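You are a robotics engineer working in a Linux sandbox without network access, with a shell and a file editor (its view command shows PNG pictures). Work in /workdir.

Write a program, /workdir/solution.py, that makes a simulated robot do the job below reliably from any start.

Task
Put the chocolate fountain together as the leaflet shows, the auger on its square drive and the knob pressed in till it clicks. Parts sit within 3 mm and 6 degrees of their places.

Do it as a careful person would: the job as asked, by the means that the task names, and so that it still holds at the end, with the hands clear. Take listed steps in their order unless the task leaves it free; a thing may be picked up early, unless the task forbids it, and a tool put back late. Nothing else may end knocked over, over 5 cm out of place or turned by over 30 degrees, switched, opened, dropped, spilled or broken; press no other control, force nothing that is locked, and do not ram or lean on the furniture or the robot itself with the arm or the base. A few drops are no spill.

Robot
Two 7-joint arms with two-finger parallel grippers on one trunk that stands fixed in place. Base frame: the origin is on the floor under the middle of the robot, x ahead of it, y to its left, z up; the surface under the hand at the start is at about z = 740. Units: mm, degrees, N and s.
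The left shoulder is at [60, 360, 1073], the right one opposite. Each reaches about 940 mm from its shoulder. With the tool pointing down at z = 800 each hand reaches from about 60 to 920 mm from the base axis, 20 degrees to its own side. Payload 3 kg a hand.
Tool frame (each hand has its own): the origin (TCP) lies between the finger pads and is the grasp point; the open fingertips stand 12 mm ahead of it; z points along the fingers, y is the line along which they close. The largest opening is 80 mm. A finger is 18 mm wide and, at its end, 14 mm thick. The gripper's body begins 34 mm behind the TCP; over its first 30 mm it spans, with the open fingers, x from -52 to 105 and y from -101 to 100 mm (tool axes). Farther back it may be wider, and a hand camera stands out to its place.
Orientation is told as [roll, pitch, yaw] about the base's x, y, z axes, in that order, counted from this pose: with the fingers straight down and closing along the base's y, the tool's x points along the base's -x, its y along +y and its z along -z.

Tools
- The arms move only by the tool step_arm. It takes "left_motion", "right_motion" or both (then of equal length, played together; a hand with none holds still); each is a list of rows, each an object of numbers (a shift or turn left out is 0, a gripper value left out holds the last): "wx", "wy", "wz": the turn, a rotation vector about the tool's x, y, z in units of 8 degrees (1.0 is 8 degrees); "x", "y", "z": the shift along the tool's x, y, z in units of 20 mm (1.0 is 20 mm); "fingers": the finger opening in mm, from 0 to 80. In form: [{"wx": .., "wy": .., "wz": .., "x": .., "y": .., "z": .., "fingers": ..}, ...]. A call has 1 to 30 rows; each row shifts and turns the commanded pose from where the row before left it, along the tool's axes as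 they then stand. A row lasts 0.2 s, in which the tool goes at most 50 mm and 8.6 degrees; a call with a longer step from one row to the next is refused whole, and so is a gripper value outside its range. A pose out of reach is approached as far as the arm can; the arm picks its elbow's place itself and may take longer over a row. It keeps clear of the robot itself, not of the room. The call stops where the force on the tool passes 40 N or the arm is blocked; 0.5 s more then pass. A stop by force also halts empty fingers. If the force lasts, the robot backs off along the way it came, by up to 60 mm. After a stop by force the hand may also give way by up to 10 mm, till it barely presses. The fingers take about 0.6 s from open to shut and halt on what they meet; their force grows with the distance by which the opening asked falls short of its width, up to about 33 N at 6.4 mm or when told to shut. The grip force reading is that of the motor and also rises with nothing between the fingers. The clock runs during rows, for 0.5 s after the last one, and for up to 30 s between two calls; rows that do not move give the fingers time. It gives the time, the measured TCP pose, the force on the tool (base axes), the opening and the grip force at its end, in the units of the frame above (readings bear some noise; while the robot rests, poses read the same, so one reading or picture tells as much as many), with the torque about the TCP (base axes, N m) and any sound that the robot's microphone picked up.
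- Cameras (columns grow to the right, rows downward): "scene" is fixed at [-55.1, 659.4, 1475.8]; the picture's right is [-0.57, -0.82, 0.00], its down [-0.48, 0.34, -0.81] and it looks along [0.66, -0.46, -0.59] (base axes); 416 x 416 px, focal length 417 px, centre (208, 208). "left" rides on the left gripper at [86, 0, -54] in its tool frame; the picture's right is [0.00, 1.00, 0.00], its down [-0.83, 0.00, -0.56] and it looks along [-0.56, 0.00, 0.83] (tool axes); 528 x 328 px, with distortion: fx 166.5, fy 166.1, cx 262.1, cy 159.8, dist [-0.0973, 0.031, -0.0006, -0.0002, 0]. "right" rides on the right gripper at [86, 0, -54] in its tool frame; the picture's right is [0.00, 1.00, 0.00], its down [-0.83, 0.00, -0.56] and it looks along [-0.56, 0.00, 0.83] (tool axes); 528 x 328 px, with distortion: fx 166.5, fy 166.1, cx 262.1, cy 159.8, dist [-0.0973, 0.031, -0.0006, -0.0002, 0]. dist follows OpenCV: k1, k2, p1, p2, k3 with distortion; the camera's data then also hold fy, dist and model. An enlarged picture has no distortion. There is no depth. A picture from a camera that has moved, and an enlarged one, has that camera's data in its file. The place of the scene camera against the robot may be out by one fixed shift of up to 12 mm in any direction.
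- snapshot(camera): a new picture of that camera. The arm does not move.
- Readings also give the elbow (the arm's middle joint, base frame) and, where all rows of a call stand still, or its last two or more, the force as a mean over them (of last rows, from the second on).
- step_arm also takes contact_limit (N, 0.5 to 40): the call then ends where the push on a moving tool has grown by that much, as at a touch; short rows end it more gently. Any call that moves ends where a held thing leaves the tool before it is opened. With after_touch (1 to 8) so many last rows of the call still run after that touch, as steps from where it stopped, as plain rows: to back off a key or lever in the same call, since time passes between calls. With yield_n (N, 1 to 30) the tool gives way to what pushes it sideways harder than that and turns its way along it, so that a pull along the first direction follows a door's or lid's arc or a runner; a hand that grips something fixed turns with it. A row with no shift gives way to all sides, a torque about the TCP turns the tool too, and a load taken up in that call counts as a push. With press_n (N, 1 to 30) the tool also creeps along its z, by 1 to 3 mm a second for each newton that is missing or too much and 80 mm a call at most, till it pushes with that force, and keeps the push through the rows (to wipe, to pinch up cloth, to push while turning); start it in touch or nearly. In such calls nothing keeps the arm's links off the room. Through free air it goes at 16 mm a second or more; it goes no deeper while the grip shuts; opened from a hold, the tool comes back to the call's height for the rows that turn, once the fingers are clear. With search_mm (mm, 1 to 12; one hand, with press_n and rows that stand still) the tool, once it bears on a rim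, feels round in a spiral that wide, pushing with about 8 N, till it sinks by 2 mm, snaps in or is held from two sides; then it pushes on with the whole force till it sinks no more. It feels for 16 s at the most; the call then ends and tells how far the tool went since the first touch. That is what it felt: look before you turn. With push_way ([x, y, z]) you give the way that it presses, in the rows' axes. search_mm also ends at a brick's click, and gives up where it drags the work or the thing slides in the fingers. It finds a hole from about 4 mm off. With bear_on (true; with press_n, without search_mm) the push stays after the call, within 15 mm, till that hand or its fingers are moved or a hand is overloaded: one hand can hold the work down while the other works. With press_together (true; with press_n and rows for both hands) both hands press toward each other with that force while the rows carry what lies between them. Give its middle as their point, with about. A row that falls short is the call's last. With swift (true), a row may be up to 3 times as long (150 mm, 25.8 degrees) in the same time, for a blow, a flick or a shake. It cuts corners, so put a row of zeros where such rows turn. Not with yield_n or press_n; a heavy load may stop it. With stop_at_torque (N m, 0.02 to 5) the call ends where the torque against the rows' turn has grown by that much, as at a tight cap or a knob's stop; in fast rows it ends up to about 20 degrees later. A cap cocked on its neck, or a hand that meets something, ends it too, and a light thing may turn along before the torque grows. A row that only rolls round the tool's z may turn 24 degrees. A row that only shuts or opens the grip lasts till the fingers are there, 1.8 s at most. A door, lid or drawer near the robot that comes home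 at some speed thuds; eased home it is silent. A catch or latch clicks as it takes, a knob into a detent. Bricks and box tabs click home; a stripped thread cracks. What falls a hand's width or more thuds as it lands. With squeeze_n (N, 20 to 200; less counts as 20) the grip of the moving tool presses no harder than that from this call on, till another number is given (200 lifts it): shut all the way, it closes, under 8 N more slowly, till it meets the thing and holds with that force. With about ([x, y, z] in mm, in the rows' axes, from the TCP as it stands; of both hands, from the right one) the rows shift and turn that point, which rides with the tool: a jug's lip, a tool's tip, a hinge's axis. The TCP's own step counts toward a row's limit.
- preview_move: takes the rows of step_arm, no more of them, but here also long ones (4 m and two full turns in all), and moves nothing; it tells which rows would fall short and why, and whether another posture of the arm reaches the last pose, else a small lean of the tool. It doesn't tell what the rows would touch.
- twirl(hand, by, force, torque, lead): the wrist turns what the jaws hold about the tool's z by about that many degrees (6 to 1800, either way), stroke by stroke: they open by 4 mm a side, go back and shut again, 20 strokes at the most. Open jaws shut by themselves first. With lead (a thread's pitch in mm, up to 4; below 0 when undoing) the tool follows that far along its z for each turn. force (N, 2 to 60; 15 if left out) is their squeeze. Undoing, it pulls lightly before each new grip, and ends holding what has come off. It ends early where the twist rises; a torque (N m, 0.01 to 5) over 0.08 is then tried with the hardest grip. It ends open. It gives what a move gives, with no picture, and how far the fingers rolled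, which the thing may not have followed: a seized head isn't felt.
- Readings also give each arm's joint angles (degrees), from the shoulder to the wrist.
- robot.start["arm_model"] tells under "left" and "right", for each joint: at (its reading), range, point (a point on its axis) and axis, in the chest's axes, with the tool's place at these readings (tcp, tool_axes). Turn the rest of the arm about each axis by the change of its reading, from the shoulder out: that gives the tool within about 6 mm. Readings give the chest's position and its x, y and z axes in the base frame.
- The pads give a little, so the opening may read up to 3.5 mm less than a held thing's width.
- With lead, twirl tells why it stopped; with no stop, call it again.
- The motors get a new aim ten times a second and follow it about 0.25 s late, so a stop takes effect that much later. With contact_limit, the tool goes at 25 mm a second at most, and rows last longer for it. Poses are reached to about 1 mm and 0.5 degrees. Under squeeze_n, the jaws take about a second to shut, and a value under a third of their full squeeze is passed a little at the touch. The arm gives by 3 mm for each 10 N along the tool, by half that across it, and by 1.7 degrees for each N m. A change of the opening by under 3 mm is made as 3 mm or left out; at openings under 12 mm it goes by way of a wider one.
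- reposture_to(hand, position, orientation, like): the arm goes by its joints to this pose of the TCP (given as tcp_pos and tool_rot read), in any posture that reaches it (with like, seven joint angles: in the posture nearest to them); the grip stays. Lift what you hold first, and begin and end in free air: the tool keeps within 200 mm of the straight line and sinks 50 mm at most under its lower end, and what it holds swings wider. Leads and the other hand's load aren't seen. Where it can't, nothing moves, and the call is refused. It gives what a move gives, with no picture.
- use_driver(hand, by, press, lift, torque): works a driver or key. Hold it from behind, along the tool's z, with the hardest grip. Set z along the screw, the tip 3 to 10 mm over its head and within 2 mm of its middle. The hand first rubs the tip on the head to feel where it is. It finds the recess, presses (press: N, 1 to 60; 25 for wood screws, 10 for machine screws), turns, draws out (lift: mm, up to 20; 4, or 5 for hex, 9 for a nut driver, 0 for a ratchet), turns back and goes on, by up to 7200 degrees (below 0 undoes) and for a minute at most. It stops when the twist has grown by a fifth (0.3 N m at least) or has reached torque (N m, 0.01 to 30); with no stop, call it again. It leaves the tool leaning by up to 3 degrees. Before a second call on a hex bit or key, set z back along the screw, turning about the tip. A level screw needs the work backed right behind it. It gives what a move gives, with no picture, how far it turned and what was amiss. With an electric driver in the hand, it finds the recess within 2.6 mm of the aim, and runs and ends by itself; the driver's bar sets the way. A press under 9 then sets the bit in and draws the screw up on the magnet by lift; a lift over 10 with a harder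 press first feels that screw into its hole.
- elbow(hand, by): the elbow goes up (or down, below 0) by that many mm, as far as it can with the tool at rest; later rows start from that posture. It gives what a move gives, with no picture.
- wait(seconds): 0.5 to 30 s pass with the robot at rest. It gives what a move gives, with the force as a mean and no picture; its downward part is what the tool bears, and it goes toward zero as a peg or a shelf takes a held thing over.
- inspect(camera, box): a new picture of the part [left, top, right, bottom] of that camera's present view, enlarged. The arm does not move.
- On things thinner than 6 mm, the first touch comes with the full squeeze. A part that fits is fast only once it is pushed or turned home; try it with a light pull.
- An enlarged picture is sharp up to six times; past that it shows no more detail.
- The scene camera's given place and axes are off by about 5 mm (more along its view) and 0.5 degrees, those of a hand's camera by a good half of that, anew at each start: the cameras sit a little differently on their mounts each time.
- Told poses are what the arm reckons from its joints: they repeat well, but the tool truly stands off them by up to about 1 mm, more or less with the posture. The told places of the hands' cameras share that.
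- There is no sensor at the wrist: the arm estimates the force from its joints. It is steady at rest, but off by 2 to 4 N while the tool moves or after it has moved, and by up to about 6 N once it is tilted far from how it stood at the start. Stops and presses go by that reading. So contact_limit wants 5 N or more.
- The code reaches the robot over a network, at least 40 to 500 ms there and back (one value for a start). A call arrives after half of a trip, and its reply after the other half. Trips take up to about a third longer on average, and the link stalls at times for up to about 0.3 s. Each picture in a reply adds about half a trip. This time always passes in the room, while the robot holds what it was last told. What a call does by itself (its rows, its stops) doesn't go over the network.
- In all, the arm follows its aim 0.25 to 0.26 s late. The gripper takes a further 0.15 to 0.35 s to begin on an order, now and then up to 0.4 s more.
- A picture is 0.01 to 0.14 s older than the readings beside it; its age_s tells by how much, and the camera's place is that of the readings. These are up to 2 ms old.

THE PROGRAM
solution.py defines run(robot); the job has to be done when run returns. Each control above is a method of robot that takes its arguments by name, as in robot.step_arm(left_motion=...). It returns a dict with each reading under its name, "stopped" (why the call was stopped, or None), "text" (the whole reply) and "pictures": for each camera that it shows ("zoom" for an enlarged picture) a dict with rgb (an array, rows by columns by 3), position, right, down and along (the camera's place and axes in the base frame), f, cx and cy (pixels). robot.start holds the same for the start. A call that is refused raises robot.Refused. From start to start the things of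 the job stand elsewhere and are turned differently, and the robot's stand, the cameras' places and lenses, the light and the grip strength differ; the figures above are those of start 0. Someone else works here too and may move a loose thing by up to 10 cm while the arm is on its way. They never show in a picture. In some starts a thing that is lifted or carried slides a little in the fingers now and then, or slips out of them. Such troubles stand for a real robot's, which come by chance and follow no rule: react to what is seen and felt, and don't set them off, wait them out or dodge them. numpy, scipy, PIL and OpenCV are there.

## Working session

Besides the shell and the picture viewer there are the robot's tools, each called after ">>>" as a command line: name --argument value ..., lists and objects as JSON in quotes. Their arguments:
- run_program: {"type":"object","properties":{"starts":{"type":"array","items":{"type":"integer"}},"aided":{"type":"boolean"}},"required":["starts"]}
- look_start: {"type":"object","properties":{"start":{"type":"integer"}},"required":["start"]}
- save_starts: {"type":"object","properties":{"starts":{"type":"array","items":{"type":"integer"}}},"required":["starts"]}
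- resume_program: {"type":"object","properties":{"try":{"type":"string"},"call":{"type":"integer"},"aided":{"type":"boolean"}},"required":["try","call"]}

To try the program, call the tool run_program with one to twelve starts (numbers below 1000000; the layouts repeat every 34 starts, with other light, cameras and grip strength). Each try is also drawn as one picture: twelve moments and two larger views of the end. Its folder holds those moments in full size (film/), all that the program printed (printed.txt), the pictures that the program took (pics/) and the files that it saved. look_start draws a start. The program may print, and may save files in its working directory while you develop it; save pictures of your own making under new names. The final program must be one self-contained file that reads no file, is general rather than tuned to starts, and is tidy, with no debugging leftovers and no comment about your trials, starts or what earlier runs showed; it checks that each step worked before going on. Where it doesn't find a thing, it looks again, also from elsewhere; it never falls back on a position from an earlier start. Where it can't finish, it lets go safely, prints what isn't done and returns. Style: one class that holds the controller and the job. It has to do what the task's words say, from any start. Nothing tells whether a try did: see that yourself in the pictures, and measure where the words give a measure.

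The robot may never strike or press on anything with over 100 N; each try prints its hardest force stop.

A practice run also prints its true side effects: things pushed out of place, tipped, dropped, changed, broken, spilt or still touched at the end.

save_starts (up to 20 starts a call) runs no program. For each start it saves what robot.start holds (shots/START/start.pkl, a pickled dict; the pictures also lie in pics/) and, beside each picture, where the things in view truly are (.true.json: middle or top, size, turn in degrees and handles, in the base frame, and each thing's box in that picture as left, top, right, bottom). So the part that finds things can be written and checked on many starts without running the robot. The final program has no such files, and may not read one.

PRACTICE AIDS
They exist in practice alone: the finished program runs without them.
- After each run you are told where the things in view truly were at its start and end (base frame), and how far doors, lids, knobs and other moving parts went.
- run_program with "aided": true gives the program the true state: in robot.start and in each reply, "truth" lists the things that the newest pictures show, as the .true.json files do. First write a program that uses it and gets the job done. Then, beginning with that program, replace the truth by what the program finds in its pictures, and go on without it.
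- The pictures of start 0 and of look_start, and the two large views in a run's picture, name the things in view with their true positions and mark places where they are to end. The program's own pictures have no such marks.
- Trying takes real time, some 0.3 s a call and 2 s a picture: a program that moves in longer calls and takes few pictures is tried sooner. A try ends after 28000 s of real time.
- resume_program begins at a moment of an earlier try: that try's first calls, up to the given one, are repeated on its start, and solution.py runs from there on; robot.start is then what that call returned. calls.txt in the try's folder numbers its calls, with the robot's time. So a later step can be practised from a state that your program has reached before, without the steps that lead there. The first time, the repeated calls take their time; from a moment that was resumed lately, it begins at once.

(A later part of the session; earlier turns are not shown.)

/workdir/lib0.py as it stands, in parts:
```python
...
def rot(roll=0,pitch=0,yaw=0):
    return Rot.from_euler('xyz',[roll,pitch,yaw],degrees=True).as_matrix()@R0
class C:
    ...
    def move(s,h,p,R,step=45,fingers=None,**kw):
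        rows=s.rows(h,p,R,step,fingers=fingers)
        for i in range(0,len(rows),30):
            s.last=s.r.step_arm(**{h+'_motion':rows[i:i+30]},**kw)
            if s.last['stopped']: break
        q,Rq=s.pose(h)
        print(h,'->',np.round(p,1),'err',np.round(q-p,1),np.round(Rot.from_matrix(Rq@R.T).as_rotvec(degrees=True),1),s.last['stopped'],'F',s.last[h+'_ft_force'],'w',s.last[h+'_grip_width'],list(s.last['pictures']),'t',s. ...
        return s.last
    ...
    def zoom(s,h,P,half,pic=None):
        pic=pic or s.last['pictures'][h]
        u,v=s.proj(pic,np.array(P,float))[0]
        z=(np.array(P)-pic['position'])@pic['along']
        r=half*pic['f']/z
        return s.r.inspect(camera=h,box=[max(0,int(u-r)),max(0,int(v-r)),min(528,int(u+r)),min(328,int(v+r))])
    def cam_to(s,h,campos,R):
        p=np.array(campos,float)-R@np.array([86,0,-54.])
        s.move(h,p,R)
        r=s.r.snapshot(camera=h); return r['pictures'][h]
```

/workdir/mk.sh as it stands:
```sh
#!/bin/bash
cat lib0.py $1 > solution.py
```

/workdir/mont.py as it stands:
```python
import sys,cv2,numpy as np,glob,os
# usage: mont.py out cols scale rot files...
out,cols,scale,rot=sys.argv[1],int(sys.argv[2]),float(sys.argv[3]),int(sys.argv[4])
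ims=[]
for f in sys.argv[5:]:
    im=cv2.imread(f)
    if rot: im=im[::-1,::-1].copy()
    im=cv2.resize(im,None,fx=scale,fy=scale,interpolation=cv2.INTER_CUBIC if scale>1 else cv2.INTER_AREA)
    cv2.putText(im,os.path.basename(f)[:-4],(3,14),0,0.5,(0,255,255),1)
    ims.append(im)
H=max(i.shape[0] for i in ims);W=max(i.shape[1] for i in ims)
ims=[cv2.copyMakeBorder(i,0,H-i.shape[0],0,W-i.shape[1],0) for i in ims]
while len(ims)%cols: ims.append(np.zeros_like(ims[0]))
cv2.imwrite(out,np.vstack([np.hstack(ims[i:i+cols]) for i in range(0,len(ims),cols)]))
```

View /workdir/pics/m.png

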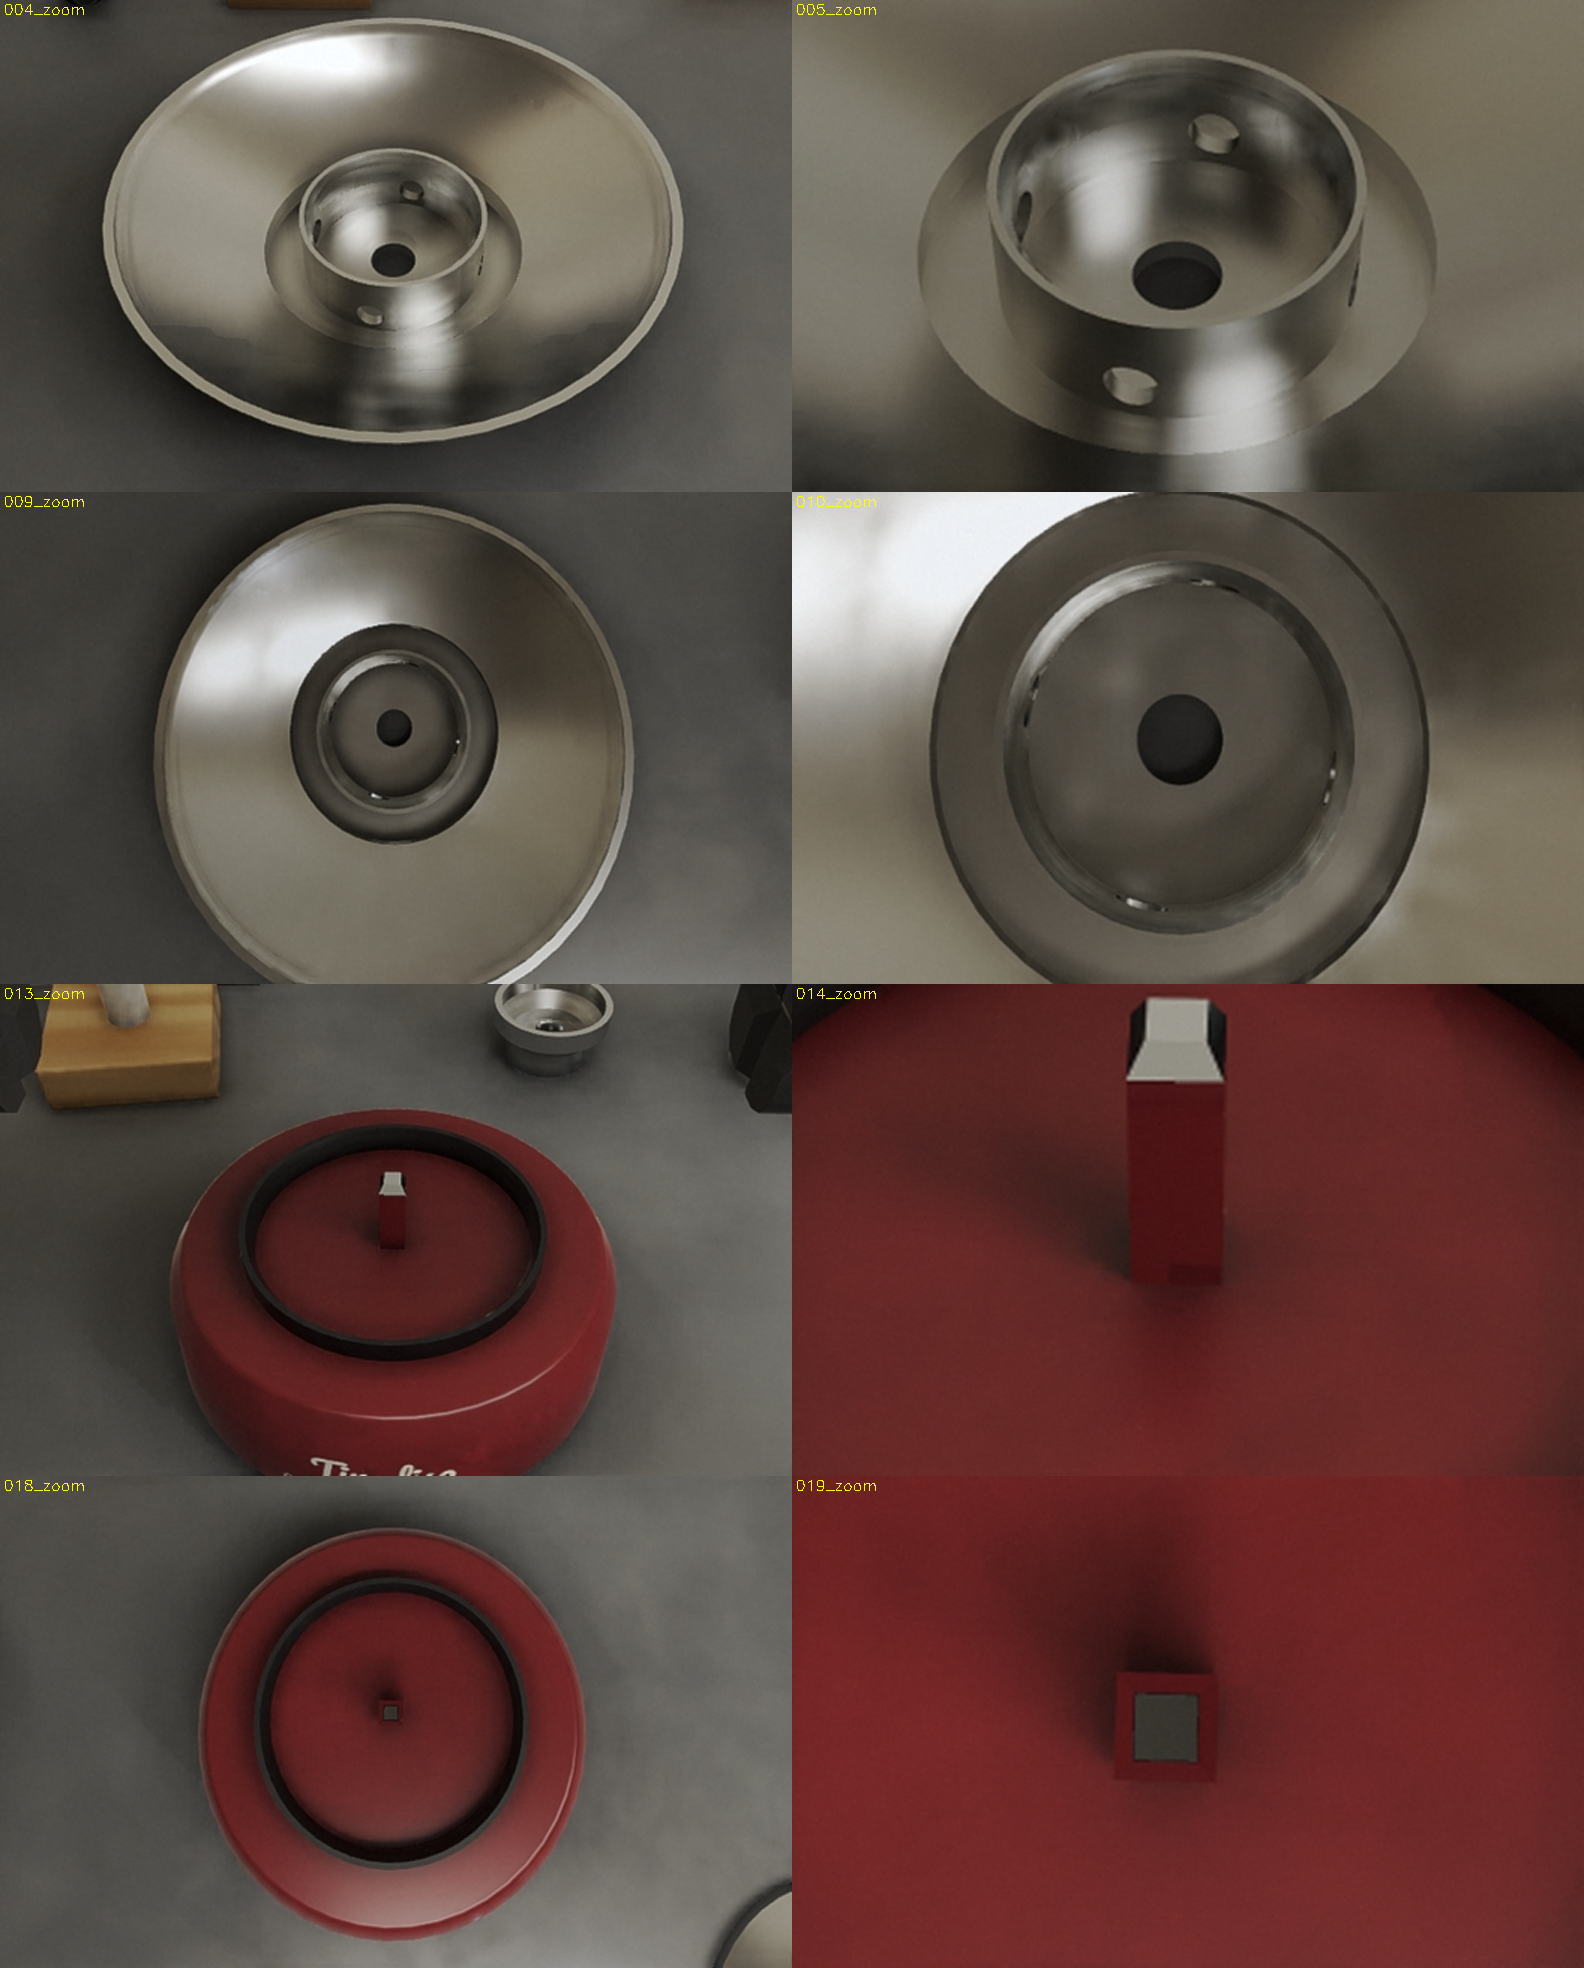

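View /workdir/pics/m2.png

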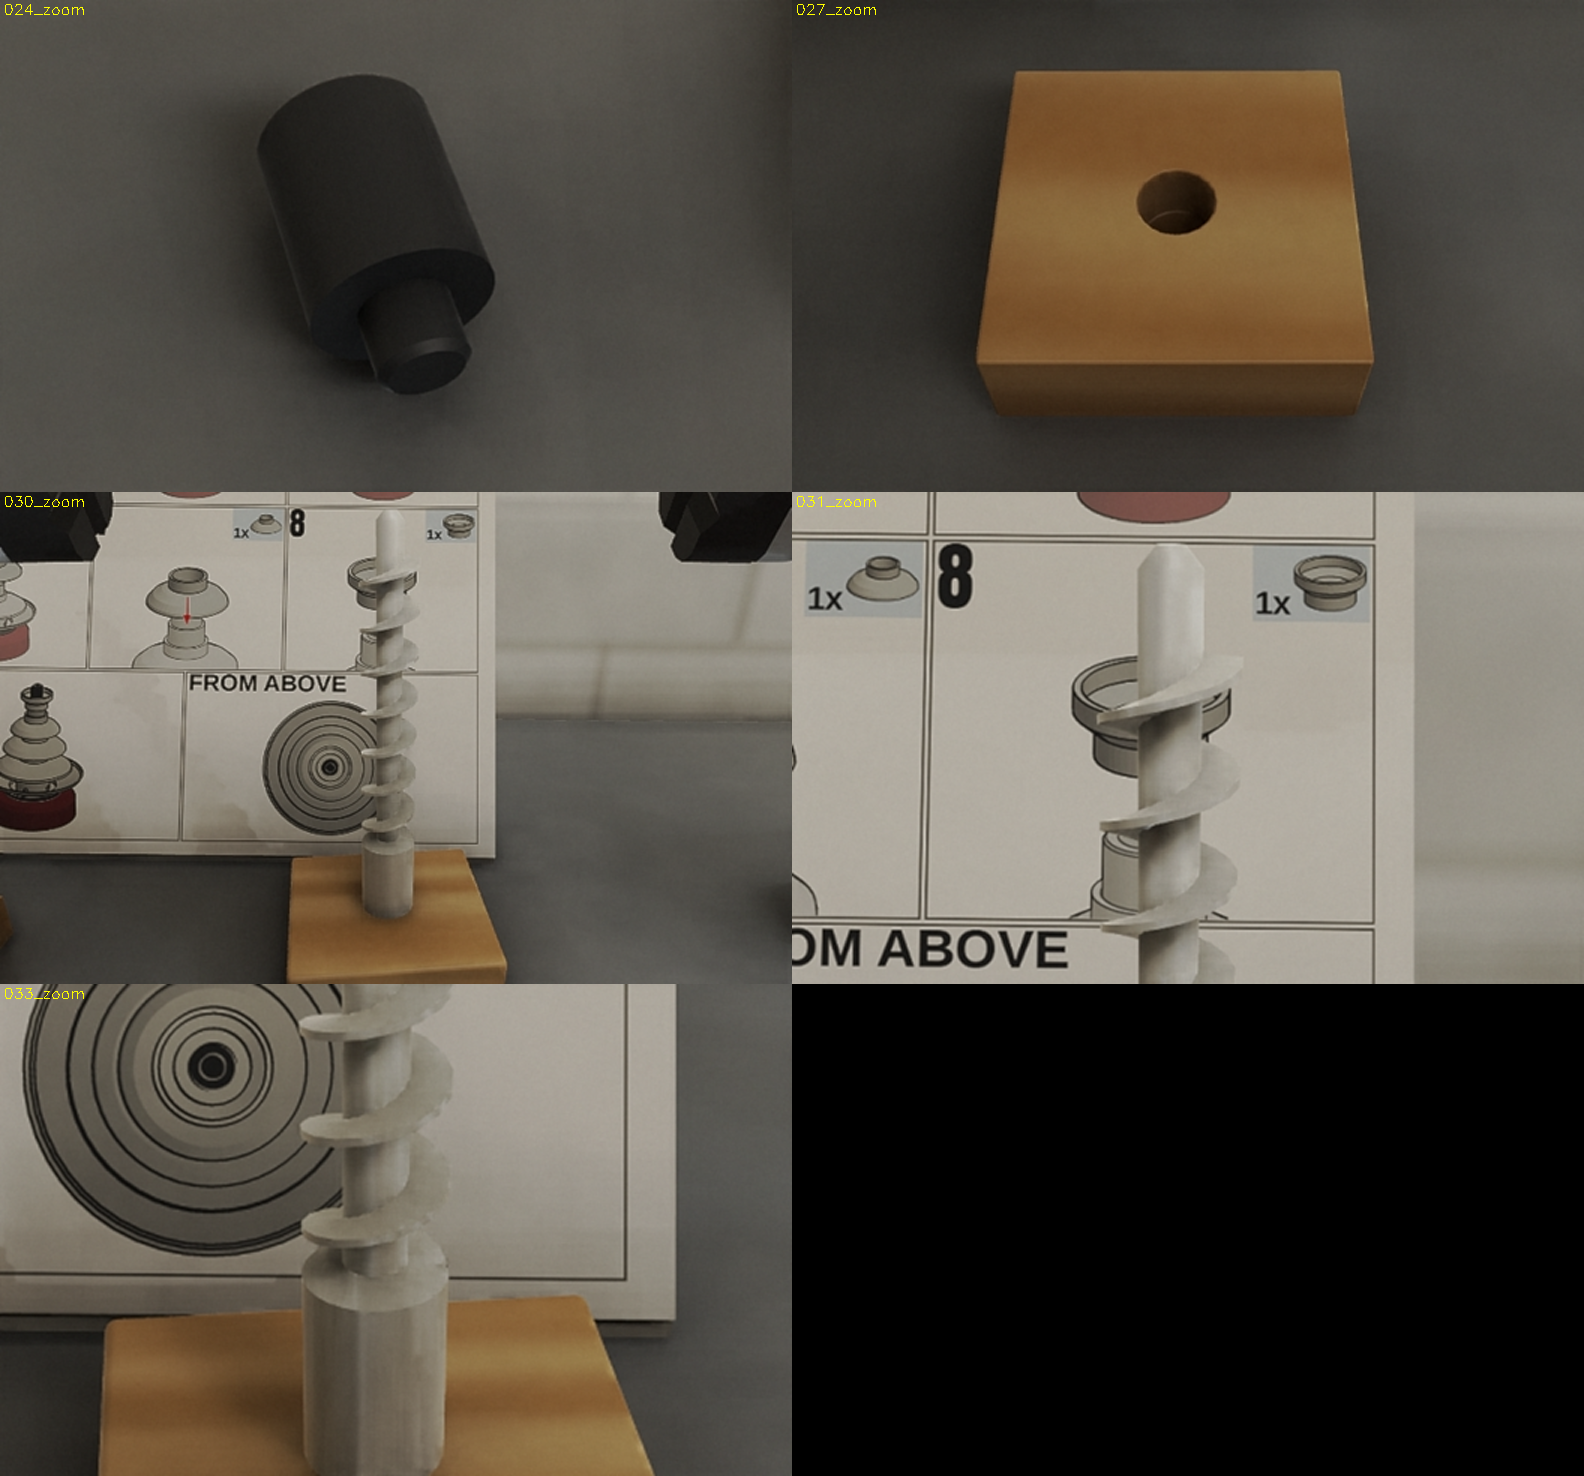

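View /workdir/pics/m3.png

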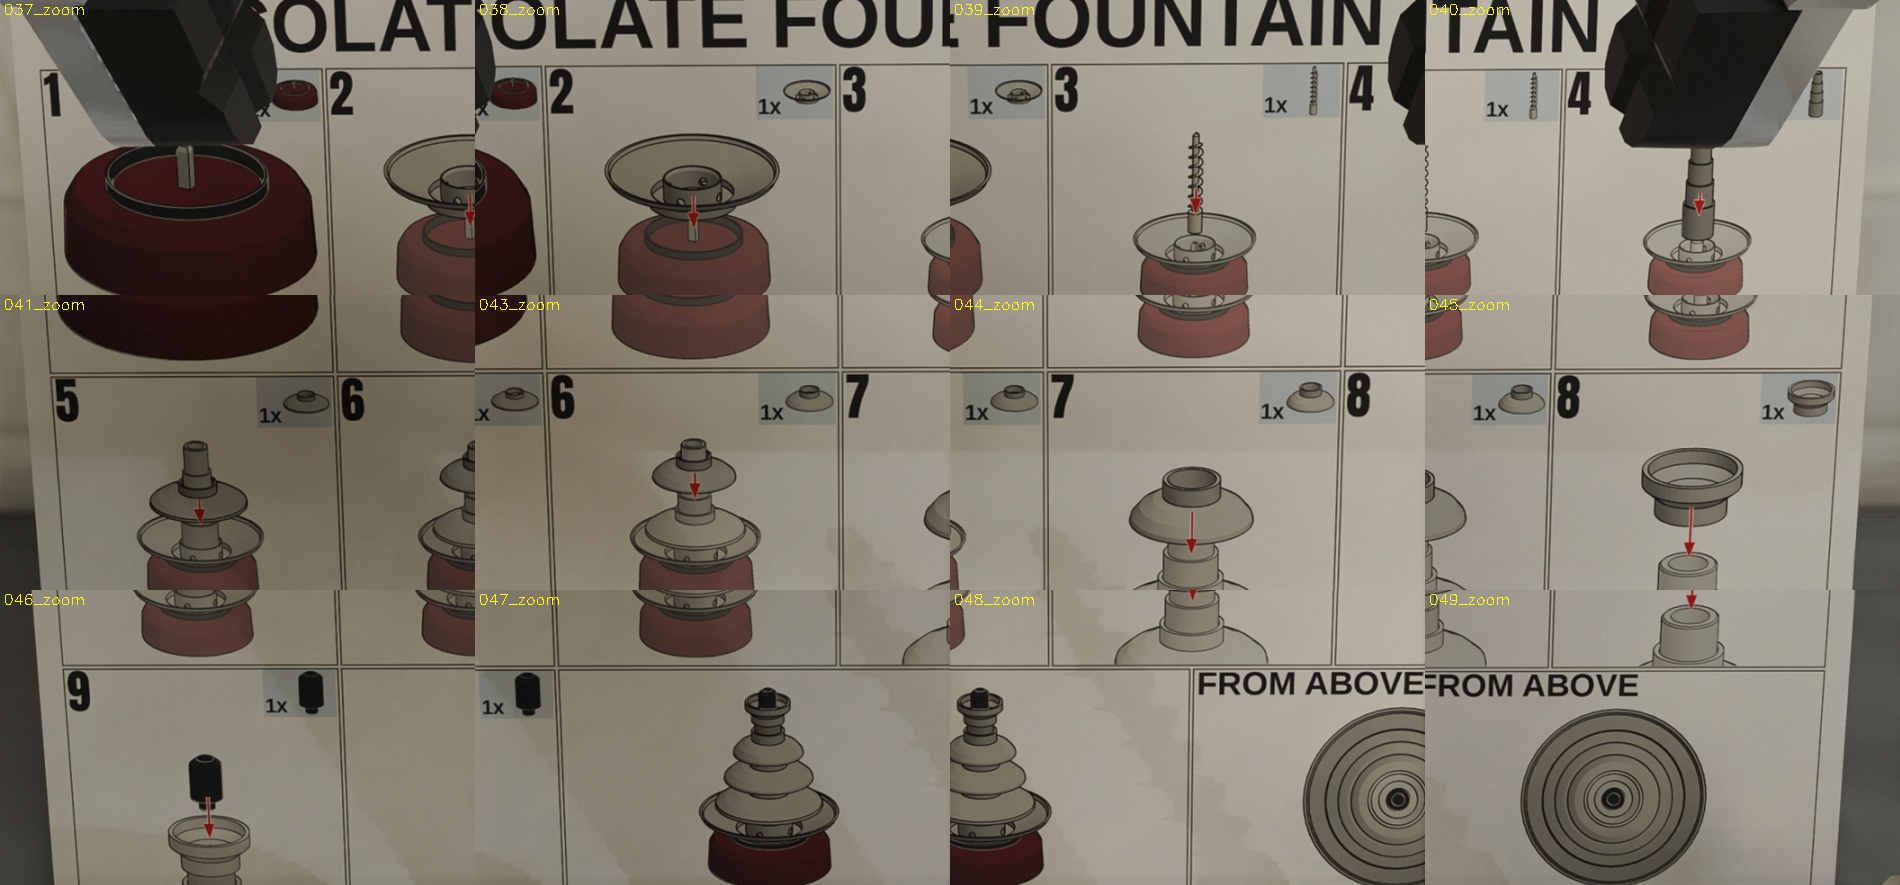

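View /workdir/pics/m4.png

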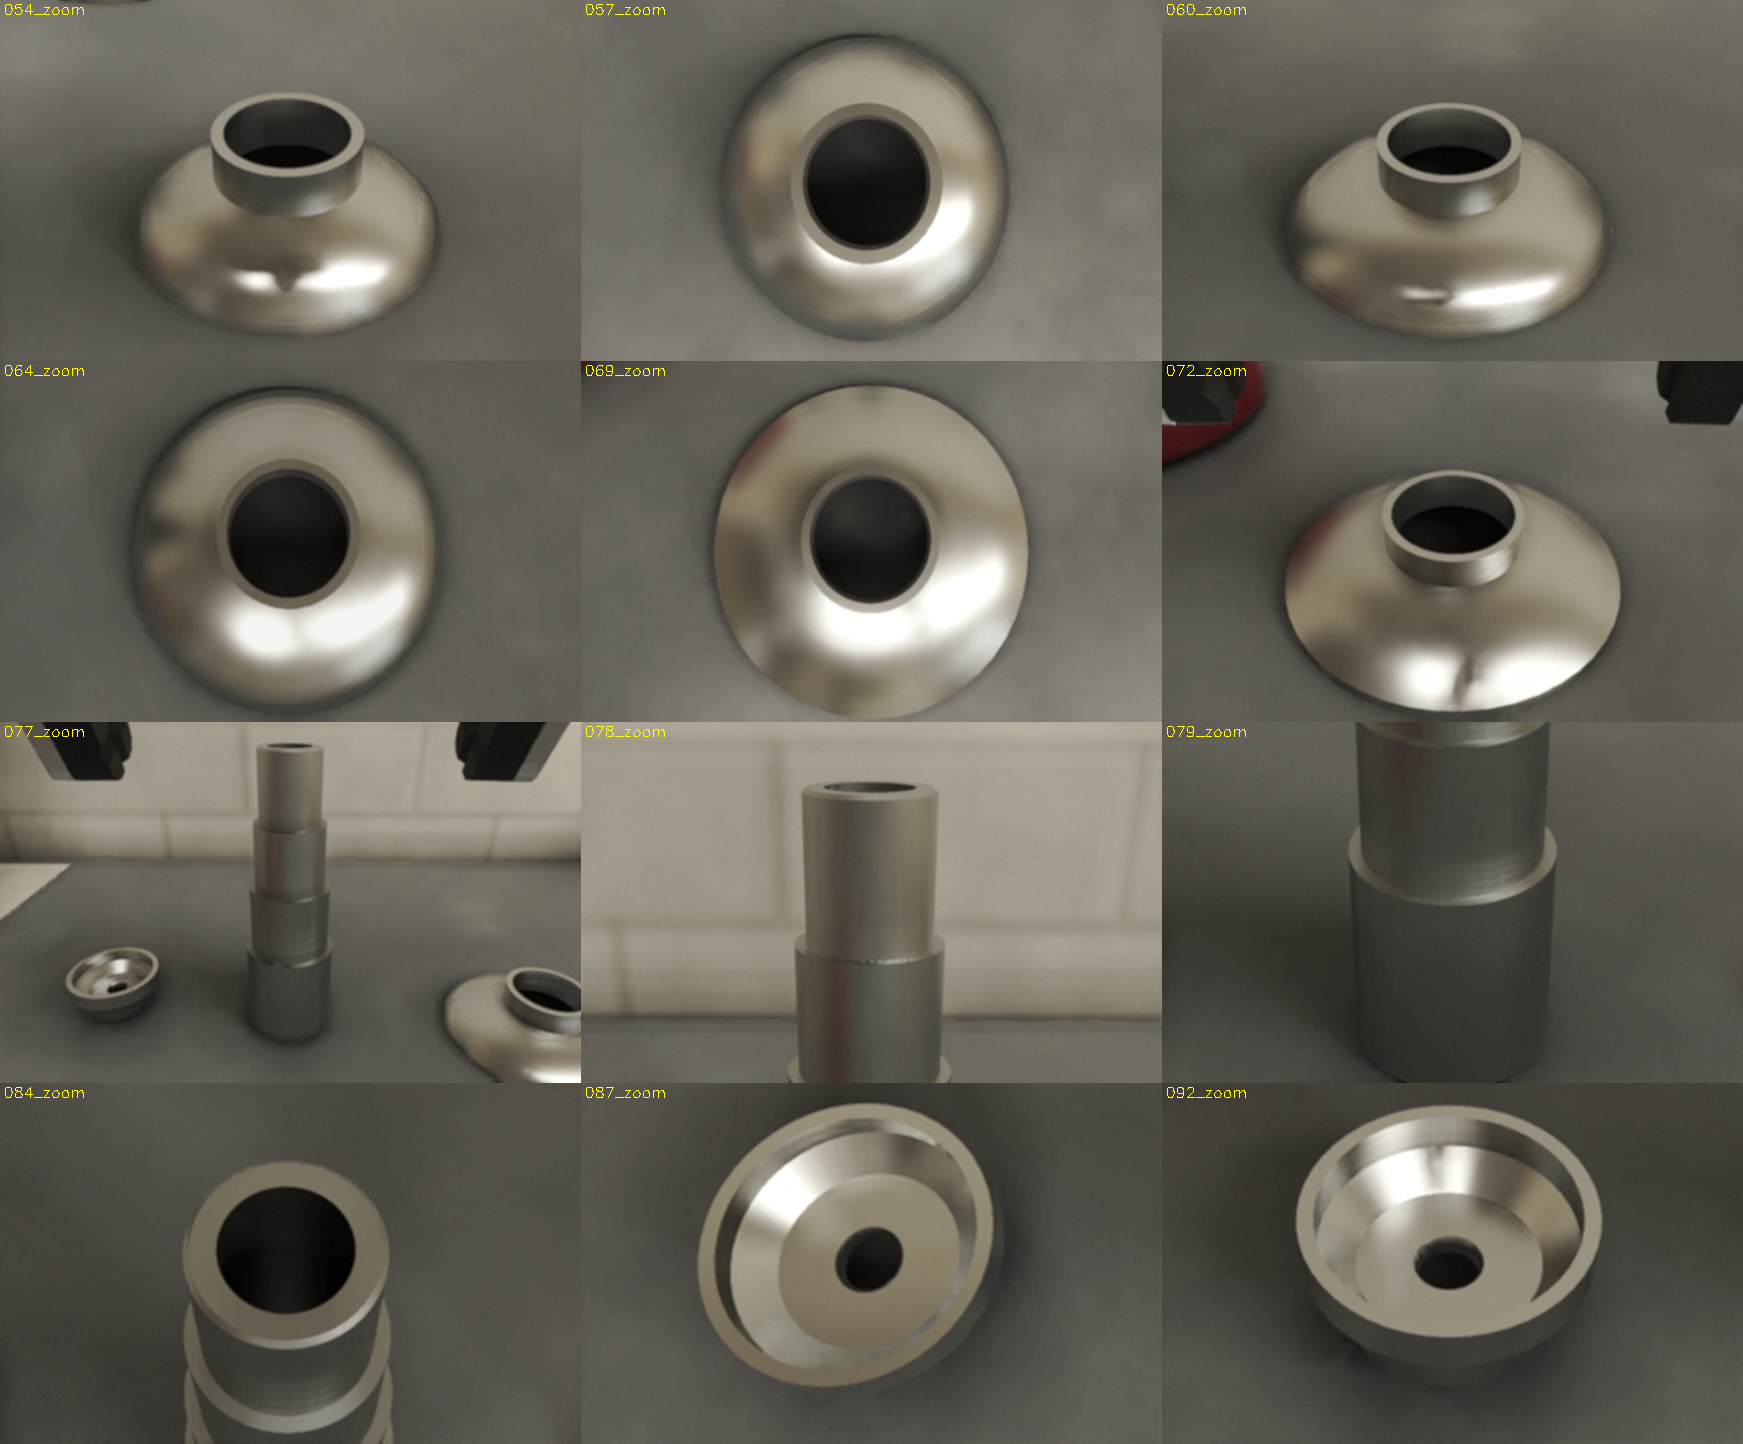

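```bash
cd /workdir; cat > e3.py <<'E'
def run(robot):
    c=C(robot)
    T={t['name']:np.array(t['centre']) for t in robot.start['truth']}
    B=T['fountain base'].copy(); B[2]=798
    t0=time.time()
    c.move('right',[450,-380,1040],rot())
    for h in ('left','right'):
        sg=1 if h=='left' else -1
        for yaw,pitch,d,off in ((0,0,220,0),(0,15,170,0),(0,-10,200,-30),(80,0,200,0),(40,0,300,20),(-45,0,170,0),(-90,0,220,0),(-135,0,200,0),(-180,0,220,-10),(-90,-20,220,0)):
            R=rot(0,pitch,sg*yaw)
            al=R@np.array([-0.35,off/200,0.93]); al/=np.linalg.norm(al)
            pic=c.cam_to(h,B-al*d,R)
            c.zoom(h,B,62,pic)
        c.move(h,[500,sg*250,1000],rot())
        if h=='left':
            for k in range(3):
                r=robot.step_arm(left_motion=[{}]); print('zero',r['left_tcp_pos'],r['left_tool_rot'])
            for k in range(8):
                r=robot.step_arm(left_motion=[{'y':0.015}]); print('y+.3',r['left_tcp_pos'],r['left_tool_rot'],r['left_ft_force'])
            for k in range(8):
                r=robot.step_arm(left_motion=[{'y':-0.015}]); print('y-.3',r['left_tcp_pos'],r['left_tool_rot'],r['left_ft_force'])
            for k in range(5):
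                r=robot.step_arm(left_motion=[{'x':0.025}]); print('x+.5',r['left_tcp_pos'],r['left_tool_rot'],r['left_ft_force'])
            for k in range(5):
                r=robot.step_arm(left_motion=[{'wy':0.025}]); print('wy+.2',r['left_tcp_pos'],r['left_tool_rot'],r['left_ft_force'])
            r=robot.wait(seconds=2); print(r['text'])
            c.last=r
            c.move(h,[450,400,1040],rot())
    c.move('left',[550,150,1050],rot())
    c.move('right',[550,-230,1000],rot(0,-45,90))
    pic=robot.snapshot(camera='right')['pictures']['right']
    c.zoom('right',[530,150,1110],130,pic)
    c.zoom('right',[530,150,1070],70,pic)
    c.move('left',[550,150,1050],rot(0,0,-90),fingers=30)
    c.zoom('right',[550,150,1110],130,pic)
    c.zoom('right',[550,150,1060],50,pic)
    r=robot.preview_move(left_motion=[{'x':-10},{'x':-10},{'wz':10}]); print(r)
    print('real',time.time()-t0)
E
./mk.sh e3.py
```

```text
(no output)
```

>>> run_program --starts '[0]' --aided true

```text
start 0: the program ran to its end; ended at 98 s after 103 calls; force stops 0; side effects: none; picture: runs/008_start0/film.png
truly, at the start (base frame, mm): fountain base middle [611.0, 76.0, 778.0], turned -92.0 degrees; fountain basin middle [594.0, 356.0, 757.0], turned 166.0 degrees; auger middle [789.0, 203.0, 837.0], turned -83.0 degrees; fountain column middle [779.0, -116.0, 824.0], turned -67.0 degrees; large fountain tier middle [477.0, -110.0, 756.0], turned 92.0 degrees; middle fountain tier middle [765.0, -271.0, 756.0], turned -149.0 degrees; small fountain tier middle [562.0, -349.0, 756.0], turned 20.0 degrees; fountain crown middle [791.0, -1.0, 753.0], turned 52.0 degrees; crown knob middle [748.0, 486.0, 751.0], turned -163.0 degrees; auger stand middle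 [789.0, 203.0, 761.0], turned -83.0 degrees; knob stand middle [765.0, 395.0, 750.0], turned -90.0 degrees
truly, at the end (base frame, mm): fountain base middle [611.0, 76.0, 778.0], turned -92.0 degrees; fountain basin middle [594.0, 356.0, 757.0], turned 166.0 degrees; auger middle [789.0, 203.0, 837.0], turned -83.0 degrees; fountain column middle [779.0, -116.0, 824.0], turned -67.0 degrees; large fountain tier middle [477.0, -110.0, 756.0], turned 92.0 degrees; middle fountain tier middle [765.0, -271.0, 756.0], turned -149.0 degrees; small fountain tier middle [562.0, -349.0, 756.0], turned 20.0 degrees; fountain crown middle [791.0, -1.0, 753.0], turned 52.0 degrees; crown knob middle [748.0, 486.0, 751.0], turned -163.0 degrees; auger stand middle [789.0, 203.0, 761.0], turned -83.0 degrees; knob stand middle [765.0, 395.0, 750.0], turned -90.0 degrees
 err [ 0.2 -0.7  0.1] [ 0.   0.4 -0.5] None F [0.5, -0.3, 0.3] w 79.9 [] t 83.8
right -> [ 500 -250 1000] err [-0.2  0.  -0.1] [-0.1 -0.1  0.1] None F [-1.7, -0.2, 0.0] w 79.9 [] t 87.2
left -> [ 550  150 1050] err [-1.3  1.8  0.9] [-0.3 -0.3 -0.1] None F [0.4, -1.3, 0.1] w 79.9 [] t 89.8
right -> [ 550 -230 1000] err [ 0.2 -0.7  1. ] [ 0.2 -0.2 -0. ] None F [-0.6, 0.0, -0.6] w 79.9 [] t 93.1
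left -> [ 550  150 1050] err [ 0.3 -1.5  0.4] [0.1 0.  0.3] None F [0.0, -0.2, -0.4] w 29.7 [] t 97.4
{'stopped': None, 'text': 'left hand would fall short: row 2, 3 (row 2: the arm would meet the other arm; short by 53.0 mm and 0.0 degrees; no clear posture reaches the last pose from here)', 'left hand would fall short': 'row 2, 3 (row 2: the arm would meet the other arm; short by 53.0 mm and 0.0 degrees; no clear posture reaches the last pose from here)', 'truth': [{'name': 'fountain base', 'centre': [611.0, 76.0, 778.0], 'size': [156.0, 156.0, 77.0], 'yaw': -92.0, 'tilt': 0, 'foot_top_z': [740.0, 817.0]}, {'name': 'fountain basin', 'centre': [594.0, 356.0, 757.0], 'size': [176.0, 176.0, 34.0], 'yaw': 166.0, 'tilt': 0, 'foot_top_z': [740.0, 774.0]}, {'name': 'auger', 'centre': [789.0, 203.0, 837.0], 'size': [20.0, 20.0, 150.0], 'yaw': -83.0, 'tilt': 0, 'foot_top_z': [762.0, 912.0]}, {'name': 'fountain column', 'centre': [779.0, -116.0, 824.0], 'size': [51.0, 51.0, 168.0], 'yaw': -67.0, 'tilt': 0, 'foot_top_z': [740.0, 908.0]}, {'name': 'large fountain tier', 'centre': [477.0, -110.0, 756.0], 'size': [136.0, 136.0, 32.0], 'yaw': 92.0, 'tilt': 0, 'foot_top_z': [740.0, 772.0]}, {'name': 'middle fountain tier', 'centre': [765.0, -271.0, 756.0], 'size': [112.0, 112.0, 32.0], 'yaw': -149.0, 'tilt': 0, 'foot_top_z': [740.0, 772.0]}, {'name': 'small fountain tier', 'centre': [562.0, -349.0, 756.0], 'size': [88.0, 88.0, 32.0], 'yaw': 20.0, 'tilt': 0, 'foot_top_z': [740.0, 772.0]}, {'name': 'fountain crown', 'centre': [791.0, -1.0, 753.0], 'size': [56.0, 56.0, 27.0], 'yaw': 52.0, 'tilt': 0, 'foot_top_z': [740.0, 767.0]}, {'name': 'crown knob', 'centre': [748.0, 486.0, 751.0], 'size': [22.0, 22.0, 39.0], 'yaw': -163.0, 'tilt': 90, 'foot_top_z': [740.0, 762.0]}, {'name': 'auger stand',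 'centre': [789.0, 203.0, 761.0], 'size': [80.0, 80.0, 42.0], 'yaw': -83.0, 'tilt': 0, 'foot_top_z': [740.0, 782.0]}, {'name': 'knob stand', 'centre': [765.0, 395.0, 750.0], 'size': [60.0, 60.0, 20.0], 'yaw': -90.0, 'tilt': 0, 'foot_top_z': [740.0, 760.0]}], 'pictures': {}}
real 85.17235469818115
```

```bash
cd /workdir; cut -c1-260 runs/008_start0/printed.txt | grep -v "^right_\|^chest"
```

```text
right -> [ 450 -380 1040] err [-0.8 -0.2 -0.5] [ 0.2 -0.2  0. ] None F [-0.1, -0.1, -1.6] w 79.9 [] t 2.0
left -> [619.5  76.  949.9] err [-0.1  0.1  0.8] [0.2 0.2 0.1] None F [-0.1, 1.4, 0.1] w 79.9 [] t 3.8
left -> [663.4  76.  892.8] err [ 0.5 -0.1  0.8] [-0.5 -0.1 -0.1] None F [-0.4, 0.3, 0.5] w 79.9 [] t 5.2
left -> [604.3 105.9 929.9] err [-0.3 -0.4 -1.2] [ 0.2 -0.1  0. ] None F [0.1, 0.0, -0.6] w 79.9 [] t 7.1
left -> [613.7  91.3 931.2] err [0.5 0.3 0.5] [-0.2 -0.1  0. ] None F [0.1, 0.7, -0.4] w 79.9 [] t 10.4
left -> [ 615.6   40.7 1023.4] err [-0.1 -0.7 -0.3] [ 0.1 -0.  -0.3] None F [0.1, 1.2, -0.5] w 79.9 [] t 12.6
left -> [629.5  57.5 903.1] err [-0.3  0.2  0.7] [0.3 0.  0.2] None F [0.8, 0.5, 0.3] w 79.9 [] t 16.0
left -> [611.   67.5 949.9] err [-0.2  0.6 -0.5] [ 0.   0.  -0.3] None F [0.9, -0.2, -0.1] w 79.9 [] t 18.2
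left -> [600.   65.  931.2] err [-0.5 -1.   0.6] [ 0.1 -0.1  0. ] None F [-0.3, 0.6, 0.1] w 79.9 [] t 20.4
left -> [602.4  64.9 949.6] err [ 0.9  0.5 -0.3] [-0.1 -0.   0.3] None F [0.1, 0.1, -0.3] w 79.9 [] t 22.6
left -> [611.  120.  943.7] err [-0.4  0.6  0.3] [-0.1  0.1  0.4] None F [0.0, 0.3, -0.7] w 79.9 [] t 26.0
left -> [ 500  250 1000] err [0.9 0.8 0.1] [ 0.1 -0.3 -0.4] None F [0.4, 1.5, 0.7] w 79.9 [] t 29.4
zero [501.2, 250.5, 1000.3] [0.2, -0.2, -0.6]
zero [501.2, 250.5, 1000.3] [0.2, -0.2, -0.6]
zero [501.2, 250.5, 1000.3] [0.2, -0.2, -0.6]
y+.3 [501.2, 250.4, 1000.3] [0.2, -0.2, -0.6] [-0.4, 0.9, 0.1]
y+.3 [501.2, 250.4, 1000.3] [0.2, -0.2, -0.6] [-0.4, 0.8, 0.1]
y+.3 [501.1, 251.5, 1000.1] [0.1, -0.2, -0.6] [0.3, 0.0, -0.1]
y+.3 [501.1, 251.2, 1000.0] [0.2, -0.2, -0.6] [0.3, 0.2, 0.4]
y+.3 [501.1, 251.2, 1000.0] [0.2, -0.2, -0.6] [0.3, 0.1, 0.5]
y+.3 [501.5, 251.9, 1000.0] [0.2, -0.2, -0.6] [0.2, -0.2, 0.1]
y+.3 [500.7, 252.6, 1000.0] [0.1, -0.2, -0.6] [0.4, 0.4, -0.4]
y+.3 [500.8, 252.7, 1000.0] [0.2, -0.2, -0.6] [0.5, 0.5, -0.4]
y-.3 [500.8, 252.6, 1000.0] [0.2, -0.2, -0.6] [0.6, 0.4, -0.4]
y-.3 [500.8, 252.6, 1000.0] [0.2, -0.2, -0.6] [0.5, 0.5, -0.3]
y-.3 [500.8, 252.7, 1000.0] [0.2, -0.2, -0.6] [0.7, 0.5, -0.4]
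y-.3 [500.9, 251.2, 1000.0] [0.2, -0.2, -0.6] [0.3, 0.2, -0.2]
y-.3 [500.9, 251.3, 1000.0] [0.2, -0.2, -0.6] [0.3, 0.2, -0.2]
y-.3 [500.9, 251.3, 1000.1] [0.2, -0.2, -0.6] [0.3, 0.2, -0.1]
y-.3 [500.9, 251.3, 1000.1] [0.2, -0.2, -0.6] [0.5, 0.3, -0.1]
y-.3 [500.9, 251.3, 1000.1] [0.2, -0.2, -0.6] [0.4, 0.2, -0.2]
x+.5 [500.2, 250.5, 999.9] [0.2, -0.2, -0.6] [0.0, 0.4, -0.3]
x+.5 [500.2, 250.5, 999.8] [0.2, -0.2, -0.6] [0.1, 0.4, -0.2]
x+.5 [499.8, 250.9, 1000.1] [0.1, -0.2, -0.6] [0.7, 1.1, 0.0]
x+.5 [498.9, 250.0, 1000.1] [0.2, -0.2, -0.6] [0.8, 0.2, 0.2]
x+.5 [498.3, 250.6, 1000.1] [0.2, -0.3, -0.6] [0.0, 0.8, 0.4]
wy+.2 [498.6, 250.4, 999.9] [0.2, -0.2, -0.6] [1.0, 0.5, 0.3]
wy+.2 [498.6, 250.5, 999.8] [0.0, 0.5, -0.6] [-0.5, 0.0, -0.9]
wy+.2 [498.7, 250.5, 999.9] [0.0, 0.5, -0.6] [-0.6, 0.0, -0.9]
wy+.2 [498.7, 250.5, 999.9] [0.0, 0.5, -0.6] [-0.5, 0.0, -0.9]
wy+.2 [498.9, 250.4, 1000.0] [0.3, 0.9, -0.6] [0.7, 0.8, -0.7]
clock: 56.2
left_tcp_pos: [498.7, 250.4, 1000.0]
left_tool_rot: [0.3, 0.9, -0.6]
left_ft_force: [0.6, 0.8, -0.6]
left_mean force: [0.66, 0.75, -0.67]
left_ft_torque: [-0.12, 0.01, -0.09]
left_grip_width: 79.9
left_grip_force: 0.1
left_joint angles: [-17.3, -12.1, 31.1, 141.4, 8.0, 50.2, 7.4]
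left_elbow: [75.1, 319.8, 1396.9]
left -> [ 450  400 1040] err [-0.3  0.2 -0.3] [-0.2  0.4  0.2] None F [0.7, -0.9, 0.0] w 79.9 [] t 58.4
right -> [619.5  76.  949.9] err [-0.4  0.5 -0.8] [-0.2  0.1  0. ] None F [1.0, -0.3, -0.7] w 79.9 [] t 61.2
right -> [663.4  76.  892.8] err [ 0.2 -0.4  0.7] [ 0.1 -0.1  0.2] None F [-1.8, 0.4, -1.2] w 79.9 [] t 62.8
right -> [604.3 105.9 929.9] err [ 0.5 -0.4  0.5] [ 0.1 -0.  -0.2] None F [0.9, -1.1, 1.1] w 79.9 [] t 64.7
right -> [613.7  60.7 931.2] err [-0.6 -0.6  0. ] [-0.1  0.1 -0.4] None F [-1.2, 0.9, -0.1] w 79.9 [] t 68.0
right -> [ 577.    65.3 1023.4] err [ 0.8 -0.4  0.1] [ 0.1 -0.5  0.3] None F [0.1, -1.5, -0.5] w 79.9 [] t 70.3
right -> [629.5  94.5 903.1] err [-1.7  0.2 -0. ] [-0.   0.4  0.3] None F [0.1, 0.4, -0.1] w 79.9 [] t 73.5
right -> [611.   84.5 949.9] err [ 0.1 -0.4 -0.7] [ 0.   0.  -0.3] None F [-0.1, 0.1, 0.2] w 79.9 [] t 75.8
right -> [600.   87.  931.2] err [-0.   0.3 -0.2] [ 0.  -0.3  0.2] None F [-0.4, -1.0, 0.1] w 79.9 [] t 78.0
right -> [602.4  64.9 949.6] err [-0.1  0.3  0.1] [ 0.1 -0.1  0.1] None F [-0.2, 1.3, 1.1] w 79.9 [] t 80.3
right -> [611.   32.  943.7] err [ 0.2 -0.7  0.1] [ 0.   0.4 -0.5] None F [0.5, -0.3, 0.3] w 79.9 [] t 83.8
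right -> [ 500 -250 1000] err [-0.2  0.  -0.1] [-0.1 -0.1  0.1] None F [-1.7, -0.2, 0.0] w 79.9 [] t 87.2
left -> [ 550  150 1050] err [-1.3  1.8  0.9] [-0.3 -0.3 -0.1] None F [0.4, -1.3, 0.1] w 79.9 [] t 89.8
right -> [ 550 -230 1000] err [ 0.2 -0.7  1. ] [ 0.2 -0.2 -0. ] None F [-0.6, 0.0, -0.6] w 79.9 [] t 93.1
left -> [ 550  150 1050] err [ 0.3 -1.5  0.4] [0.1 0.  0.3] None F [0.0, -0.2, -0.4] w 29.7 [] t 97.4
{'stopped': None, 'text': 'left hand would fall short: row 2, 3 (row 2: the arm would meet the other arm; short by 53.0 mm and 0.0 degrees; no clear posture reaches the last pose from here)', 'left hand would fall short': 'row 2, 3 (row 2: the arm would meet t
real 85.17235469818115
```

```bash
cd /workdir; F=(runs/008_start0/pics/*zoom.png); echo ${#F[@]}; python3 mont.py pics/m.png 2 1.5 1 ${F[@]:20:4}; python3 mont.py pics/m2.png 4 0.8 1 ${F[@]:0:12}
```

```text
24
```

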